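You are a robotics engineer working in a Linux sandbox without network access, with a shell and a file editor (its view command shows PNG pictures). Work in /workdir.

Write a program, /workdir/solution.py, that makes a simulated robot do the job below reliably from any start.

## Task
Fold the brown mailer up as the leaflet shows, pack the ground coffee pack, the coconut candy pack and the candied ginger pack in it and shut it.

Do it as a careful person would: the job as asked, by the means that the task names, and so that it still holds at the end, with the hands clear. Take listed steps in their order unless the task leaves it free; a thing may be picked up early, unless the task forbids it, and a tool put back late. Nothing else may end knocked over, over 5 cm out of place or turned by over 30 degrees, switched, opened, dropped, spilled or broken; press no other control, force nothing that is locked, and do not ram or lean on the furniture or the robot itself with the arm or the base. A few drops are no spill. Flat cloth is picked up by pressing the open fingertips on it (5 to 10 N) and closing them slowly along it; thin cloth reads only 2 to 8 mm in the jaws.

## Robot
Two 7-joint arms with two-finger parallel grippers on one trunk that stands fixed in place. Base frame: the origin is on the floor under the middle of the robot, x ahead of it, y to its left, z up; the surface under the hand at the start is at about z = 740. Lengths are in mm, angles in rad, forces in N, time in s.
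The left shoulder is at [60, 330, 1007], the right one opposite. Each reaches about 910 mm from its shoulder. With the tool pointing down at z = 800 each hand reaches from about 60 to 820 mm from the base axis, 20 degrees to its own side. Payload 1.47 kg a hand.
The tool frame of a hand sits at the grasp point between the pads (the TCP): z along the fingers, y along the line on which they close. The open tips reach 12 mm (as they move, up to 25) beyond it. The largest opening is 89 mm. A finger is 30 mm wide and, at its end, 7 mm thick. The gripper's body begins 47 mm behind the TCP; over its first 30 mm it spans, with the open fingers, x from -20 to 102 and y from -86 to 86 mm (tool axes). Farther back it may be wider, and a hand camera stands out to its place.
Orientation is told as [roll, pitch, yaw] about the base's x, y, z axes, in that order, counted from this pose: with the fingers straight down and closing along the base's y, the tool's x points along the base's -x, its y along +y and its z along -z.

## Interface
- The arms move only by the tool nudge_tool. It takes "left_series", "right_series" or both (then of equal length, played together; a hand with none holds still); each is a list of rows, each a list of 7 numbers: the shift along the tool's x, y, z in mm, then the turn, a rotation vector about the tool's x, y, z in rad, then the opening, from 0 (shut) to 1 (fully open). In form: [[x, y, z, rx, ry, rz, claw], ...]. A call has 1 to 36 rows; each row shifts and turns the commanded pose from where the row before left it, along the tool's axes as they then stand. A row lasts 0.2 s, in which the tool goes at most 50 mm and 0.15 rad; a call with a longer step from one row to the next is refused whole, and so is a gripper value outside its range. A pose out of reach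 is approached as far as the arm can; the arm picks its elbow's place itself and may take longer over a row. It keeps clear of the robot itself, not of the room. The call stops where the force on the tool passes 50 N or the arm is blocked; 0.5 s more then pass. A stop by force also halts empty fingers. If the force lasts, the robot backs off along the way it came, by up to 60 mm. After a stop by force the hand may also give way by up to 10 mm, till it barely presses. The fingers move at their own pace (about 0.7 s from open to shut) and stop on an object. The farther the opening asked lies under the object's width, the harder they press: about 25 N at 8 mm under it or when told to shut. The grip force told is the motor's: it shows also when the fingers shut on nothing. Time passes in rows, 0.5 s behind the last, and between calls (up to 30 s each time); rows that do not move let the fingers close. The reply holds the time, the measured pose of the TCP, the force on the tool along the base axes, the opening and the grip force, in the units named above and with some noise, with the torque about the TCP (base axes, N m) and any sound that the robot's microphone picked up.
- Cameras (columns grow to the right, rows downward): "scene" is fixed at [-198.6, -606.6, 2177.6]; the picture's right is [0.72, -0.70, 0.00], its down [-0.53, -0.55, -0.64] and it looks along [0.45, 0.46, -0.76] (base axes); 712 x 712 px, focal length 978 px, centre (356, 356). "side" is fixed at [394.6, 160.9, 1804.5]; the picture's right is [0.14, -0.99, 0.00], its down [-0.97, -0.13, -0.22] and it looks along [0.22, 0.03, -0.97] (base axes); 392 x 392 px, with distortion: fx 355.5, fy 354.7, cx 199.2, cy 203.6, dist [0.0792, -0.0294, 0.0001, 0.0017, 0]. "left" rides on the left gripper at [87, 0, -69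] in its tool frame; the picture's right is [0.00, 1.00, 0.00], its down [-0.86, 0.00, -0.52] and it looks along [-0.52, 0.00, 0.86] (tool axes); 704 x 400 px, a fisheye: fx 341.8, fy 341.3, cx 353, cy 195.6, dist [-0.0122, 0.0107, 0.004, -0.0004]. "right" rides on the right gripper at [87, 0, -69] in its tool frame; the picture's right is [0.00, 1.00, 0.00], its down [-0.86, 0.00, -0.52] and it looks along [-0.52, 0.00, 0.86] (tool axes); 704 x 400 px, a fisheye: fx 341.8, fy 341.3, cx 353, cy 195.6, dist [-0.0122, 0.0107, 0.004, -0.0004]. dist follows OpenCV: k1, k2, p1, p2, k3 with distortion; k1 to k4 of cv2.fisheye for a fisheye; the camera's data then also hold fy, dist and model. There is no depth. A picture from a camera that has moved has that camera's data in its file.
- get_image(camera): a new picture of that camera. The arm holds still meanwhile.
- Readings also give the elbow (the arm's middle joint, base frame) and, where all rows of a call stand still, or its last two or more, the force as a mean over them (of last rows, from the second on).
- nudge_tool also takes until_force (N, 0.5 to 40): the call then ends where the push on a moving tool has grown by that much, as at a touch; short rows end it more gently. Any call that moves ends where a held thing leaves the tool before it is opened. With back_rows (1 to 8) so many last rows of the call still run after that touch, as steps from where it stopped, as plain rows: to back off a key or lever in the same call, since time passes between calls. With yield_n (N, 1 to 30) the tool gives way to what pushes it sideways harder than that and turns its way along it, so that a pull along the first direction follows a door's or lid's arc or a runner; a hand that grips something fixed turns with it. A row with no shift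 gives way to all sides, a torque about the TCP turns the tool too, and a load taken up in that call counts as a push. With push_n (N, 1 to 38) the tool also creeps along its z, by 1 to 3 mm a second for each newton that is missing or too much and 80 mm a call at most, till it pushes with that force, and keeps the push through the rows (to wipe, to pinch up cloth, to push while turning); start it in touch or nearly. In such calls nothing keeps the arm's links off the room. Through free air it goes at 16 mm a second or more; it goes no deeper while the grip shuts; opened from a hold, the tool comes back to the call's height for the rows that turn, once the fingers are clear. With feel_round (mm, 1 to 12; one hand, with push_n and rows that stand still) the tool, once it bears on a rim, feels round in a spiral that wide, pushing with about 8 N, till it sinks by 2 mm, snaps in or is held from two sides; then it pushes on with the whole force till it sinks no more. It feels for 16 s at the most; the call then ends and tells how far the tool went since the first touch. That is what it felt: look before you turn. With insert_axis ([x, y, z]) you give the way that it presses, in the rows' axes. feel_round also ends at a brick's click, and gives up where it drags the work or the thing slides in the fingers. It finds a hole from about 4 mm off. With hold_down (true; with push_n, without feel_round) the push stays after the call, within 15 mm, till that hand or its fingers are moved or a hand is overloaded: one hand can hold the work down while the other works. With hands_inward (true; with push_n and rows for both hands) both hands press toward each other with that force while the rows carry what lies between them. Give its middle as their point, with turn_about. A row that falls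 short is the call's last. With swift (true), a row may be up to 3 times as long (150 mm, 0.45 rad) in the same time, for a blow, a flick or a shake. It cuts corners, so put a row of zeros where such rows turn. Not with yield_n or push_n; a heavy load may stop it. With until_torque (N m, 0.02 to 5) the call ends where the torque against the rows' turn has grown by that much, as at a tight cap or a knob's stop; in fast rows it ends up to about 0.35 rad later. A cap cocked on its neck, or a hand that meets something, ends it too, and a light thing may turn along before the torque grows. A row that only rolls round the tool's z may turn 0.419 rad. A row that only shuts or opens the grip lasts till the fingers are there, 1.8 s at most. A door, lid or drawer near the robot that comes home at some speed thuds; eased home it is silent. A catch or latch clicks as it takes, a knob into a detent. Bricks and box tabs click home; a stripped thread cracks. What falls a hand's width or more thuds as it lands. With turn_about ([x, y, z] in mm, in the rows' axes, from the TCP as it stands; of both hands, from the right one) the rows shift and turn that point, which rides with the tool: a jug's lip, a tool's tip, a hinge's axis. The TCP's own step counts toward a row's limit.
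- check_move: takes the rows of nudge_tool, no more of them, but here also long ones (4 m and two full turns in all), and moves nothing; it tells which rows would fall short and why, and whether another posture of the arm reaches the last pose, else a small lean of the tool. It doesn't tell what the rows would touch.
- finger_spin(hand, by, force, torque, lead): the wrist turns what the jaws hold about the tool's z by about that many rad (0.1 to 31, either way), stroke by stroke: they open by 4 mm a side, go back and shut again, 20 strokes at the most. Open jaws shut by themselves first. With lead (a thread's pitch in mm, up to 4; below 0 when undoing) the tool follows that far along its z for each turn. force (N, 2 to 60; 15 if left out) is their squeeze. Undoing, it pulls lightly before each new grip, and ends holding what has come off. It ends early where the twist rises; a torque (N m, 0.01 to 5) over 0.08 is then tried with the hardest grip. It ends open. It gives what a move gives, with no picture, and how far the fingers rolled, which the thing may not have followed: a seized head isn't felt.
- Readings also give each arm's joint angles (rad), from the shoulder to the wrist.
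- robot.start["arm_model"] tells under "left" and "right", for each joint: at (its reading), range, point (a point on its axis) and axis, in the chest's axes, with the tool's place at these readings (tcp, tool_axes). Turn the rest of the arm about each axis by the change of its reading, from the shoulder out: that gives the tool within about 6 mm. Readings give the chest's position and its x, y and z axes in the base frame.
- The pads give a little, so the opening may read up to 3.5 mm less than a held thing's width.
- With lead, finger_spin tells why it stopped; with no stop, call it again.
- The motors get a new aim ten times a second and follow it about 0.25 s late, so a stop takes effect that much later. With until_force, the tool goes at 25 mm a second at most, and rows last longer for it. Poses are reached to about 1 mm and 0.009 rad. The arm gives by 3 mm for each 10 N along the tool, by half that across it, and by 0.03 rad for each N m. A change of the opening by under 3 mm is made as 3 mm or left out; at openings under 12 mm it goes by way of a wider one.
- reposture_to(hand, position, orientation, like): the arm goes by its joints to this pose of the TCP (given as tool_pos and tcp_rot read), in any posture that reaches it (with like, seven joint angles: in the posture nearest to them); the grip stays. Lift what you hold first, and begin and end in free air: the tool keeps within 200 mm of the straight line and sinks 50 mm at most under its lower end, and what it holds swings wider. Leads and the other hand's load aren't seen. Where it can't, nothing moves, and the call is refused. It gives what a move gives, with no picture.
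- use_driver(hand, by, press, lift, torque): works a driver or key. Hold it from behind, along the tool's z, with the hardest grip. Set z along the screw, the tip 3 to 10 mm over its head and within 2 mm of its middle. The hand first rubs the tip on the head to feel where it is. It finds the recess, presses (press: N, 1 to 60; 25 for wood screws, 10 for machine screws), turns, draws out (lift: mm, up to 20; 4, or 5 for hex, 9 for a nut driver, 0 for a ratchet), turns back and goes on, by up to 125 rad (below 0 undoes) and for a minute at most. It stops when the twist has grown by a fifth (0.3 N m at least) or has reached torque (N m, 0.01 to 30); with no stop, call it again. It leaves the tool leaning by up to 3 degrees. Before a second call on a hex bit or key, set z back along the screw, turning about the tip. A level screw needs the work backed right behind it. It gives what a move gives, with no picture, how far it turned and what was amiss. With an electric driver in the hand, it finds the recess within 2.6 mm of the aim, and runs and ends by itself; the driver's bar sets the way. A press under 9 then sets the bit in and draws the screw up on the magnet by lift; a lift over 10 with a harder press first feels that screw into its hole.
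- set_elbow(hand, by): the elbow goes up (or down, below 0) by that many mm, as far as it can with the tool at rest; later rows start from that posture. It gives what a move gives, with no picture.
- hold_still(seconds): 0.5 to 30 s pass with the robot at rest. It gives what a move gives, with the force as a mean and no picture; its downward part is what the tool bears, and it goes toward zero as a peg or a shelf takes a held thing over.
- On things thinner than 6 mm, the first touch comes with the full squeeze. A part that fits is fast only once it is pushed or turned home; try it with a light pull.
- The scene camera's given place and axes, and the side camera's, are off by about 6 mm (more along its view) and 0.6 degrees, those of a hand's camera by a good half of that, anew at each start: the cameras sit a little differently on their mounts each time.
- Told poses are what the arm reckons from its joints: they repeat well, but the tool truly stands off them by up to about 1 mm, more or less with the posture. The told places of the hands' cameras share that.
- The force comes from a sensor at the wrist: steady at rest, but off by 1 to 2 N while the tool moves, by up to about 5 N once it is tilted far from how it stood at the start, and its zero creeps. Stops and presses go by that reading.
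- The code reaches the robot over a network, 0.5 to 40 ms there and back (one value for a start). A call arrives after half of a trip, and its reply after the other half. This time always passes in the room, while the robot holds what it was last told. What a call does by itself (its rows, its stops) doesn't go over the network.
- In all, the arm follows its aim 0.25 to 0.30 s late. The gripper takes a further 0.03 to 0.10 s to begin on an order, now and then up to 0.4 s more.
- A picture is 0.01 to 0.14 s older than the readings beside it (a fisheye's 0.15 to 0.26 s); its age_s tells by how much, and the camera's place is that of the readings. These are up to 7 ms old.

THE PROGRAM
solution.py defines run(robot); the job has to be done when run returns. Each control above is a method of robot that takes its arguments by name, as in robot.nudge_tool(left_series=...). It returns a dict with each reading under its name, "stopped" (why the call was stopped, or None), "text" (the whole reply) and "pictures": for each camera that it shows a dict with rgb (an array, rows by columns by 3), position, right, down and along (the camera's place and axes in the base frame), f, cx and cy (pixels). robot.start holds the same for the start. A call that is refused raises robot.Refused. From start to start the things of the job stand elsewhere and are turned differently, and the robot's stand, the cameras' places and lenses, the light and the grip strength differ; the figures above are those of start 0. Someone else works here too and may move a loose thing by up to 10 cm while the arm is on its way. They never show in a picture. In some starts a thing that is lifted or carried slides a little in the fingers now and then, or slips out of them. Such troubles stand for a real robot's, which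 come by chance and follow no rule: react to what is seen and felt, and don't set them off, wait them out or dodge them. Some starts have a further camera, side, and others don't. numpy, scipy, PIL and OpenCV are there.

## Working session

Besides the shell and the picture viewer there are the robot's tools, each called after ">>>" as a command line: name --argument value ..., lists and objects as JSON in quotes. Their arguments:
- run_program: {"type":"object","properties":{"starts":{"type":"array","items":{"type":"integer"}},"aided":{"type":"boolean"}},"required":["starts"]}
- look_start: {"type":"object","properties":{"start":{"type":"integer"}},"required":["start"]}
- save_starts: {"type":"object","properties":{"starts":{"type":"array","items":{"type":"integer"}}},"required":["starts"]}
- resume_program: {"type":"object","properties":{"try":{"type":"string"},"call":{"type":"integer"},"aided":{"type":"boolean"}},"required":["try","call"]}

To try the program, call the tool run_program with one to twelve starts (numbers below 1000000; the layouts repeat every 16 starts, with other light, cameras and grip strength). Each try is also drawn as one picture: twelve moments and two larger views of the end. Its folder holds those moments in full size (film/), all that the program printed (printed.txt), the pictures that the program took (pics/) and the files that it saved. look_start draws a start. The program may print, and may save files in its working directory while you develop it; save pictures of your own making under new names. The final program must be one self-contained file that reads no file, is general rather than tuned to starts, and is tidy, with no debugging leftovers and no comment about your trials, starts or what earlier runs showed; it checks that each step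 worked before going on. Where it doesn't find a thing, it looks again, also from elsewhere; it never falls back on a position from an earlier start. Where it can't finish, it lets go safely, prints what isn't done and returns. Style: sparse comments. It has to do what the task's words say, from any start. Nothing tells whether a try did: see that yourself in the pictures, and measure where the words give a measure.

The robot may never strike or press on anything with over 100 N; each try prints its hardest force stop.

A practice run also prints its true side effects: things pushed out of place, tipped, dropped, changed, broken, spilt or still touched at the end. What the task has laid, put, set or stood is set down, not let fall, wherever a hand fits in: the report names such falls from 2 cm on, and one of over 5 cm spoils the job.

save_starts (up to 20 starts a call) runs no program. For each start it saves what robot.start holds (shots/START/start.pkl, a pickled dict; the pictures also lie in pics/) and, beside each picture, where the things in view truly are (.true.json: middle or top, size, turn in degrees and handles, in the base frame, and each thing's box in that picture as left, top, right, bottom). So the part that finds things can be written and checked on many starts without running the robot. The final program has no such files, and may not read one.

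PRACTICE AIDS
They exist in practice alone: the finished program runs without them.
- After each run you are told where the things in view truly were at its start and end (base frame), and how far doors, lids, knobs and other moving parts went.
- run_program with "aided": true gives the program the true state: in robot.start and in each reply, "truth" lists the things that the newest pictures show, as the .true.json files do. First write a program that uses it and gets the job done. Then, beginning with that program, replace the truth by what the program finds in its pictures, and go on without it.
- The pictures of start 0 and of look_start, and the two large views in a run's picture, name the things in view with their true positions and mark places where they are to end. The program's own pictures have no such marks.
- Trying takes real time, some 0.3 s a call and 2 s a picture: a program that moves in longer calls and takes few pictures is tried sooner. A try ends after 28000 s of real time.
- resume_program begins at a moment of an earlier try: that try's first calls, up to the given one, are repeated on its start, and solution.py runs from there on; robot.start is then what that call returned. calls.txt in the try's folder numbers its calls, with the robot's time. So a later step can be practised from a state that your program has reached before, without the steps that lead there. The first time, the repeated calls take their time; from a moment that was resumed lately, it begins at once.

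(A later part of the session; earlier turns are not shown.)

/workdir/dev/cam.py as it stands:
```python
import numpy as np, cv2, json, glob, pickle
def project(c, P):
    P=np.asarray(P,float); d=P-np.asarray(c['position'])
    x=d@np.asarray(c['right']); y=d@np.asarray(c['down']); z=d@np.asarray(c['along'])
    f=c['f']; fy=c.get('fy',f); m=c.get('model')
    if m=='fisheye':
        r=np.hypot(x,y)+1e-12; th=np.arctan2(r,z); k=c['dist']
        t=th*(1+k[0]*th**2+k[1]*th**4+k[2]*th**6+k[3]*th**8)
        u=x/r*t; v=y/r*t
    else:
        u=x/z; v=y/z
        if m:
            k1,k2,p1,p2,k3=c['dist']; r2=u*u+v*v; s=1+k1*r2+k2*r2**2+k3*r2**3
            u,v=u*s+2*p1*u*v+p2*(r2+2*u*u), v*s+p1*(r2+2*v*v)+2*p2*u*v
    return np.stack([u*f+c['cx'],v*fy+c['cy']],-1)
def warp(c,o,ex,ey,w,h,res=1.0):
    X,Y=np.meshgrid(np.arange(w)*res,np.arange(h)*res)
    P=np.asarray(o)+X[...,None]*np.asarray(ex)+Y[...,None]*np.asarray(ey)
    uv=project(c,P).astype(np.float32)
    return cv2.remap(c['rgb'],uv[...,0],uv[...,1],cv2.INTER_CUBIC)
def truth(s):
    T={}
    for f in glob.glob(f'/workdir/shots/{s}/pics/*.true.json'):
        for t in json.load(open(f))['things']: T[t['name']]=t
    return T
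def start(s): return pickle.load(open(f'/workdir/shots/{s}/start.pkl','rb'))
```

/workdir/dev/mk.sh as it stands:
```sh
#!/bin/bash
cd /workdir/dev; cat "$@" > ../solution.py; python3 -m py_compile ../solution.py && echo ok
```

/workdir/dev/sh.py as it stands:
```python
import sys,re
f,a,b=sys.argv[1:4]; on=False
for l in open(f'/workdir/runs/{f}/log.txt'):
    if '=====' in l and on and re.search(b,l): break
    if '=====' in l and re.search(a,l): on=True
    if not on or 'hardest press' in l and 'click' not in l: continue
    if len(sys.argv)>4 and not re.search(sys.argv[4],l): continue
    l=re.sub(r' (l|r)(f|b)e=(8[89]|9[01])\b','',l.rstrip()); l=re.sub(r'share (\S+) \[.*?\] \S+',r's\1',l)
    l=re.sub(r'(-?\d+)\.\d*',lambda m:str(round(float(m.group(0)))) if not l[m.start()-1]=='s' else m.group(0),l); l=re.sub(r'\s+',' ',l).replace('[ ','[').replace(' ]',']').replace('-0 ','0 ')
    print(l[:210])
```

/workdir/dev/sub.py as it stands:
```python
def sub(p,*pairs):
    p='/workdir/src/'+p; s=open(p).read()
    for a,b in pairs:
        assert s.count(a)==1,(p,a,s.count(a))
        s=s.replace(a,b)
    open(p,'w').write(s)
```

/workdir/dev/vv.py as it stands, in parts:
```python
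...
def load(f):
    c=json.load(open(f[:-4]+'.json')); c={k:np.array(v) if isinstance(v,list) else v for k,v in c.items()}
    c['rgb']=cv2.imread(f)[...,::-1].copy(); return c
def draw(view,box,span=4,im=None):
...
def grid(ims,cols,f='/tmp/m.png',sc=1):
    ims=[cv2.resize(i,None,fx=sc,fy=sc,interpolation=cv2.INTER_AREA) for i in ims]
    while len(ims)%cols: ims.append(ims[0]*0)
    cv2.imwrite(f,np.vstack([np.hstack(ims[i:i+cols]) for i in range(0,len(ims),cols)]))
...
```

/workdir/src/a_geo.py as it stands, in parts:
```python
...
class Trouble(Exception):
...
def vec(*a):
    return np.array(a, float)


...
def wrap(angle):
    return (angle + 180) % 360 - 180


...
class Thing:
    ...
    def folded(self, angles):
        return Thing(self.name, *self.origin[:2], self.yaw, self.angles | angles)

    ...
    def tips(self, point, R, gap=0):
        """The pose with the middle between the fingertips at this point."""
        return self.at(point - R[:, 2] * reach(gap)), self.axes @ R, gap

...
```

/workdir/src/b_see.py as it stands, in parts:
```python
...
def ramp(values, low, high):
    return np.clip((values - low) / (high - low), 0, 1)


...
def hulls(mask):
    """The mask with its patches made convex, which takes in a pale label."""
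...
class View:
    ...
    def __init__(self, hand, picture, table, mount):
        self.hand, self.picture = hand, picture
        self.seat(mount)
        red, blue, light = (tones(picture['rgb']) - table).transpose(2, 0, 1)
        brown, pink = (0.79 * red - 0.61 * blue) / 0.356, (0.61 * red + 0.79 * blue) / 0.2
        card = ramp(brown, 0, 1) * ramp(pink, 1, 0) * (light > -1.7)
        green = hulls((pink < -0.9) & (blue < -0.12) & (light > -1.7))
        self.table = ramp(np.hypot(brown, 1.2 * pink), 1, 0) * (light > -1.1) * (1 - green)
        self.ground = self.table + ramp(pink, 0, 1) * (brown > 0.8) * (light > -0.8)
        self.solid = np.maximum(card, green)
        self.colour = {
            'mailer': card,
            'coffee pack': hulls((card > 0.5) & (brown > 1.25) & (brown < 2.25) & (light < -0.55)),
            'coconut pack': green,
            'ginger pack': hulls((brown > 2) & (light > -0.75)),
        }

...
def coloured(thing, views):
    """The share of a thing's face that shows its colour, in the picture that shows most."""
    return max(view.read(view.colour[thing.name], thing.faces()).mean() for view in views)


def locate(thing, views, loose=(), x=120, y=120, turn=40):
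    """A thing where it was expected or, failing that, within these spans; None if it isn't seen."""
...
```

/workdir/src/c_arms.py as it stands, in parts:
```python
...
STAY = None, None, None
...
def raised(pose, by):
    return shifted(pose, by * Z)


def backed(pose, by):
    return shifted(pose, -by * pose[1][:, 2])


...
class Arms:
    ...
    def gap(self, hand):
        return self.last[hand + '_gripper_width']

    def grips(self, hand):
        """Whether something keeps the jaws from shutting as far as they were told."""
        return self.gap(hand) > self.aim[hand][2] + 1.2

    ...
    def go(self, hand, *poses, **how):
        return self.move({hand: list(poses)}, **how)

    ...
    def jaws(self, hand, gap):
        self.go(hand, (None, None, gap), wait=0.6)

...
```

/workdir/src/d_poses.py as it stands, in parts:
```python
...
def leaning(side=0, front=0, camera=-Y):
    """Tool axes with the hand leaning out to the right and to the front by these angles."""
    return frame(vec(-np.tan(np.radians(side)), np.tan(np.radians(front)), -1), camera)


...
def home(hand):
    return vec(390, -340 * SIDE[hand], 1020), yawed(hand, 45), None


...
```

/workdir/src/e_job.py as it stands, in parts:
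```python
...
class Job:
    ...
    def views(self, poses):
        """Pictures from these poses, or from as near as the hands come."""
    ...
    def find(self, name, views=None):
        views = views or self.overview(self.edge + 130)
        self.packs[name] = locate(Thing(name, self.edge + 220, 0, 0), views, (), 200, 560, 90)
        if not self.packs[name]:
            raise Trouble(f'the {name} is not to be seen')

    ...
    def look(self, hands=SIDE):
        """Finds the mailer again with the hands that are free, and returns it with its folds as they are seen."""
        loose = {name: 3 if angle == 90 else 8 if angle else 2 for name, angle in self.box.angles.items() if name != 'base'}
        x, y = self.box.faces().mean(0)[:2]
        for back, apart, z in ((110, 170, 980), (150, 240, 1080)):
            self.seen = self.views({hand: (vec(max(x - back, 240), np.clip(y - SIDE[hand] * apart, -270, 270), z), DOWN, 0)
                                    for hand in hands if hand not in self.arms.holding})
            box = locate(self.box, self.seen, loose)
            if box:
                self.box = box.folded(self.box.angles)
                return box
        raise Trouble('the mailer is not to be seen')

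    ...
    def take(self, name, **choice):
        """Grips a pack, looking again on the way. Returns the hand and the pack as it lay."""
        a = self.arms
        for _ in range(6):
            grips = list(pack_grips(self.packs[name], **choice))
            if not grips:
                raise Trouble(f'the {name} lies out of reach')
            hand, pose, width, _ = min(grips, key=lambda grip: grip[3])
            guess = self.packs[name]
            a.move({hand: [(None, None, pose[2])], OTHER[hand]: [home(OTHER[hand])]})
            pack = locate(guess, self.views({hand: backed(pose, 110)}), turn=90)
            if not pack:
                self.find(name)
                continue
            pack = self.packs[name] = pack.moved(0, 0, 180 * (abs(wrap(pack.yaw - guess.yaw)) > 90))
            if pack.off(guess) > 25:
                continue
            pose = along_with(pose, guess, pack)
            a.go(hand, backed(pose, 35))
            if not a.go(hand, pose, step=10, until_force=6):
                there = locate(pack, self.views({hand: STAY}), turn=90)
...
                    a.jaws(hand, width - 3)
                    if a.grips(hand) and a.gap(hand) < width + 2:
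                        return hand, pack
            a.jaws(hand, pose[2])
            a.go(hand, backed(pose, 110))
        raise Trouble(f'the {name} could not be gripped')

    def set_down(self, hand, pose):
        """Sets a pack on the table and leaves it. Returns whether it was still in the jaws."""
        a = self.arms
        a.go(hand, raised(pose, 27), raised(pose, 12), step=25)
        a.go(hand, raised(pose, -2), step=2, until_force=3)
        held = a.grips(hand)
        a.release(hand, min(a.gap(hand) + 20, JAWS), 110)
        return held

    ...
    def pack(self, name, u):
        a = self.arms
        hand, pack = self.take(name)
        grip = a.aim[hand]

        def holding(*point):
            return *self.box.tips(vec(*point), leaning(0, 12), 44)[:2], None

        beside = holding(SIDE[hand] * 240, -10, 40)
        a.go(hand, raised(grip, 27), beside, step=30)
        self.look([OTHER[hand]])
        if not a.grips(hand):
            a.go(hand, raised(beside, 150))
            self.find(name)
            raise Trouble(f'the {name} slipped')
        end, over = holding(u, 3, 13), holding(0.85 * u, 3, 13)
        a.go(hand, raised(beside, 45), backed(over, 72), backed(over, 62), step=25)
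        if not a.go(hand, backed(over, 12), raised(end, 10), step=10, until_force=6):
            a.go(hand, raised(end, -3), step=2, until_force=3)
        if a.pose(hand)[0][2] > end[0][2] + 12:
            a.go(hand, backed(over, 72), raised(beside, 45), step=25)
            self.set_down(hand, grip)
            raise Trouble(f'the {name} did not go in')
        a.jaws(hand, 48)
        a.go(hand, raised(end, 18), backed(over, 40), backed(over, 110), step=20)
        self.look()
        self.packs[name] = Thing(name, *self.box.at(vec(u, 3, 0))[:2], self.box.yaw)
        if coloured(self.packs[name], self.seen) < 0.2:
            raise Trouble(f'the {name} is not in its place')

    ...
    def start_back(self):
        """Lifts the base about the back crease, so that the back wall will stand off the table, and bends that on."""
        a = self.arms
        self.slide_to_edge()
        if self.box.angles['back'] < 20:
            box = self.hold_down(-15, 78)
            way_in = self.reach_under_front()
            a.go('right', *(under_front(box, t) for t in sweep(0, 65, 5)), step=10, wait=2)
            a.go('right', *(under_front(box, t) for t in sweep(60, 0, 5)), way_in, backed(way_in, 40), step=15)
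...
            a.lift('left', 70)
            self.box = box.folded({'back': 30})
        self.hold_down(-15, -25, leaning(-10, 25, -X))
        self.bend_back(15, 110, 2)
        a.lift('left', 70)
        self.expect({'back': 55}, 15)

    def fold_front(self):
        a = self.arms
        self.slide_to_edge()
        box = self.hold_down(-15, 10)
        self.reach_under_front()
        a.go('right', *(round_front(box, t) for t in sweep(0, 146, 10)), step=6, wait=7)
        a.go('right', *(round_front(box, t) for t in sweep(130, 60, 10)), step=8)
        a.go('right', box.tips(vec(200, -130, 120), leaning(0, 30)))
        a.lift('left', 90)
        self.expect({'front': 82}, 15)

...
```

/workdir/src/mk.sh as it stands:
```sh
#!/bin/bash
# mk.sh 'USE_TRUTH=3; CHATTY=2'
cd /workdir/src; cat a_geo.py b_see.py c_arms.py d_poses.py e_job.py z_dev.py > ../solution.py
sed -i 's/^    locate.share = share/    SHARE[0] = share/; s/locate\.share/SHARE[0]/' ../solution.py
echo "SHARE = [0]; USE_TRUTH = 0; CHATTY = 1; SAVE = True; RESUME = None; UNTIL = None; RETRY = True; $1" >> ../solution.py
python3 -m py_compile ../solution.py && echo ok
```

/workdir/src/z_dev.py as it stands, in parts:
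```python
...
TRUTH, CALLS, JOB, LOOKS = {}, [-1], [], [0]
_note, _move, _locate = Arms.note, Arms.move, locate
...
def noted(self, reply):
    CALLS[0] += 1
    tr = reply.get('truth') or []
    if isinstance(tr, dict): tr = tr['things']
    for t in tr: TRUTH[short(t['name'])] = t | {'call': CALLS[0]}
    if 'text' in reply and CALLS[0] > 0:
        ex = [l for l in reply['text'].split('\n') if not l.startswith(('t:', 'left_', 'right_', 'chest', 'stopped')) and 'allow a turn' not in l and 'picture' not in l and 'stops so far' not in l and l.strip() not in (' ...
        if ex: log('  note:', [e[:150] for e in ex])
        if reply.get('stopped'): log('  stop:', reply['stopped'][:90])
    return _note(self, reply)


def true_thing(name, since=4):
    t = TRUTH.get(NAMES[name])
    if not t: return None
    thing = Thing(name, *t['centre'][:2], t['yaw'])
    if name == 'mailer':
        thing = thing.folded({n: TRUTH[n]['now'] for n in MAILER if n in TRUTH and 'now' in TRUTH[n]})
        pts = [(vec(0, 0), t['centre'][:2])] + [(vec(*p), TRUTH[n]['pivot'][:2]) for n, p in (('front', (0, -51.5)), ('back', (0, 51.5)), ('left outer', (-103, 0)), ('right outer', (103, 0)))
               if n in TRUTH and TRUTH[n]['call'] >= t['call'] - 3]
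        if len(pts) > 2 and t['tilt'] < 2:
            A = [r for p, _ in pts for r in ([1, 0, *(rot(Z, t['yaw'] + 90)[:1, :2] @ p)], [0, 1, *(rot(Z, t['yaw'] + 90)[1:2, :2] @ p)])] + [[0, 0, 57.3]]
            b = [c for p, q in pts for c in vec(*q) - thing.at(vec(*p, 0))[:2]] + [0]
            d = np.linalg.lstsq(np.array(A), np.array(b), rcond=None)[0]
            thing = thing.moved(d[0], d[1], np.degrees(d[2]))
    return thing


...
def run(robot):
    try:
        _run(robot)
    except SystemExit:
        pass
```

```bash
cd /workdir/dev; cat > /tmp/ed.py <<'E'
import sys; sys.path.insert(0,'/workdir/dev')
from sub import sub
sub('e_job.py',
('''"""Finds the mailer again with the hands that are free, and returns it with its folds as they are seen."""''','''"""Finds the mailer again with the hands that are free."""'''),
('''                self.box = box.folded(self.box.angles)
                return box''','''                self.box = box.folded(self.box.angles)
                return self.box'''),
('''            a.go('right', box.tips(vec(200, -140, 130), leaning(0, 30)))''','''            a.go('right', raised(backed(way_in, 40), 110), home('right'))'''),
('''        a.go('right', box.tips(vec(200, -130, 120), leaning(0, 30)))''','''        a.go('right', raised(a.aim['right'], 80), home('right'))'''))
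sub('b_see.py',
('''        green = hulls((pink < -0.9) & (blue < -0.12) & (light > -1.7))
        self.table = ramp(np.hypot(brown, 1.2 * pink), 1, 0) * (light > -1.1) * (1 - green)
''','''        vivid = (pink < -0.9) & (blue < -0.12) & (light > -1.7)
        printed = hulls(vivid)
        self.table = ramp(np.hypot(brown, 1.2 * pink), 1, 0) * (light > -1.1) * (1 - printed)
'''),('np.maximum(card, green)','np.maximum(card, printed)'),("'coconut pack': green,","'coconut pack': hulls(vivid & (brown < 1.2)),"))
sub('z_dev.py',('''    return _note(self, reply)
''','''    return _note(self, reply)


class Recorder:
    def __init__(self, robot):
        self._robot = robot

    def __getattr__(self, name):
        f = getattr(self._robot, name)
        if name not in ('nudge_tool', 'reposture_to', 'set_elbow'): return f

        def call(**k):
            r = f(**k)
            who = [f'{x.name}:{x.lineno}' for x in traceback.extract_stack() if x.name not in ('moved', 'go', 'move', 'call', 'managed', 'watched', 'manage', 'run')][-2:]
            with open('moves.pkl', 'ab') as out: pickle.dump((CALLS[0] + 1, name, k, {n: v for n, v in r.items() if n.startswith(('left_', 'right_', 'stopped', 'text')) or n == 't'}, who, JOB[1:]), out)
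            return r
        return call
'''),("        _run(robot)","        _run(Recorder(robot))"))
E
python3 /tmp/ed.py; cat > /tmp/pk.py <<'E'
import sys; sys.path.insert(0,'/workdir/dev')
from vv import *
from multiprocessing import Pool
def one(f):
    L=pickle.load(open(f,'rb'))
    if L['prior'][0]=='mailer' or not L['true']: return
    L=look(None,f); a,k=L['args']
    b=locate(L['prior'],L['V'],L['loose'],*a,**k); sh=locate.share
    e=b and np.r_[b.origin[:2]-L['true'].origin[:2],wrap(2*(b.yaw-L['true'].yaw))/2]
    return f[14:],L['prior'].name,len(L['V']),round(sh,2),e,round(coloured(b or L['true'],L['V']),2)
fs=sorted(f for r in sys.argv[1:] for f in glob.glob(f'/workdir/runs/{r}*/look*.pkl'))
R=[r for r in Pool().map(one,fs) if r]
print(len(R))
for r in R:
    if r[4] is None or np.hypot(*r[4][:2])>(6 if r[2]==1 else 12) or abs(r[4][2])>10: print(*r)
for n in (1,4):
    E=np.array([r[4] for r in R if r[2]==n and r[4] is not None]); print(n,len(E),np.percentile(abs(E),[50,90,100],axis=0))
E
nproc; time python3 /tmp/pk.py 048 050; python3 sh.py 050_start3 "coffee" "coconut"
```

```text
2
173
048_start2/look009.pkl coconut pack 1 0.78 [ 8.5  -2.43 -1.92] 1.0
048_start3/look007.pkl coffee pack 1 0.61 [8.87 3.04 0.19] 0.0
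048_start5/look011.pkl ginger pack 1 0.31 [ 7.4   5.16 -0.2 ] 1.0
050_start11/look007.pkl coffee pack 1 0.69 [-7.31  3.34 -1.73] 1.0
050_start15/look009.pkl coconut pack 1 0.34 [-16.96   1.52   0.38] 1.0
050_start3/look007.pkl coffee pack 1 0.42 None 0.0
1 116 [[ 0.98  1.09  0.31]
 [ 2.94  3.31  0.9 ]
 [16.96  5.16  3.19]]
4 56 [[1.53 1.48 0.42]
 [3.47 4.14 1.07]
 [4.42 6.08 2.96]]
[20] ===== set the coffee pack aside t=27 edge 481 clicks 0
[24] look6 coffee pack x1 s1.00 ERR [0 1] 0 TRUE tilt 0
[26] take:831 t=42 l:[-211 155 16] F[0 0 0] w74
[29] look7 coffee pack x1 share 0 NONE TRUE tilt 0 USED TRUTH
[32] stop: stopped in row 8 (left hand): the held thing left the tool; the commanded pose is now the
[34] set_down:845 t=52 l:[-432 -106 9] F[0 0 0] w41
[49] look8 coffee pack x4 s0.97 ERR [2 1] -1 TRUE tilt 0
[49] TROUBLE the coffee pack slipped ['park:867']
[52] truth [579 -25] -100 [('cof', -282, 74, 11, 16), ('coc', 247, 148, 11, 1), ('gin', 352, 248, 11, 43)]
[66] look9 mailer x2 s0.85 ERR [1 2] 0 TRUE tilt 0
[70] look10 coffee pack x1 s0.89 ERR [0 0] 0 TRUE tilt 0
[72] take:831 t=96 l:[-280 71 15] F[0 0 0] w74
[75] look11 coffee pack x1 s0.75 ERR [0 0] 0 TRUE tilt 0
[79] stop: stopped in row 7 (left hand): the force on the tool changed by as much as was asked; the c
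[79] set_down:845 t=106 l:[-431 -106 10] F[0 0 0] w44
real	0m12.935s
user	0m20.814s
sys	0m1.919s
```

```bash
cd /workdir/dev; cat > /tmp/v.py <<'E'
import sys; sys.path.insert(0,'/workdir/dev')
from vv import *
ims=[]
for run,n in (('050_start3',7),('050_start15',9),('048_start5',11)):
    L=look(run,n); v=L['V'][0]
    ims+=[draw(v,L['true']), cv2.cvtColor(np.uint8(255*np.clip(v.colour[L['prior'].name]*.6+v.solid*.4,0,1)),cv2.COLOR_GRAY2BGR)]
grid(ims,2,sc=.8)
E
python3 /tmp/v.py
```

```text
(no output)
```

View /tmp/m.png

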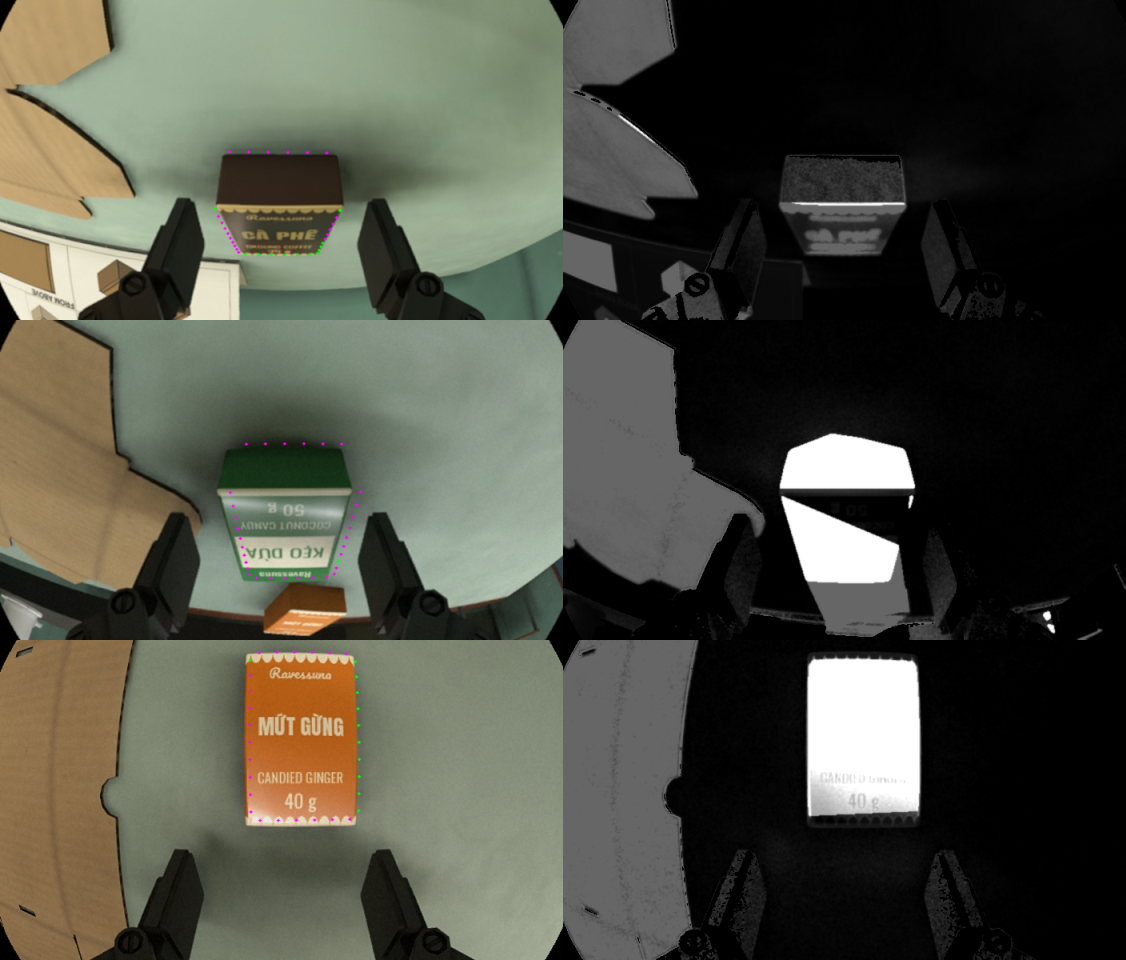

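```bash
cd /workdir/dev; cat > /tmp/ed.py <<'E'
import sys; sys.path.insert(0,'/workdir/dev')
from sub import sub
sub('e_job.py',
('''                there = locate(pack, self.views({hand: STAY}), turn=90)
                if there and np.linalg.norm(there.origin - pack.origin) < 12:
                    a.jaws(hand, width - 3)
                    if a.grips(hand) and a.gap(hand) < width + 2:
                        return hand, pack
''','''                a.jaws(hand, width - 3)
                if a.grips(hand) and a.gap(hand) < width + 2:
                    return hand, pack
'''),
('''        a.jaws(hand, 48)
''','''        held = a.grips(hand)
        a.jaws(hand, 48)
'''),
('''        if coloured(self.packs[name], self.seen) < 0.2:
            raise Trouble(f'the {name} is not in its place')''','''        if not held and coloured(self.packs[name], self.seen) < 0.6:
            self.find(name)
            raise Trouble(f'the {name} slipped')'''))
E
python3 /tmp/ed.py; cd ..; src/mk.sh "USE_TRUTH=8; CHATTY=1"
```

```text
ok
```

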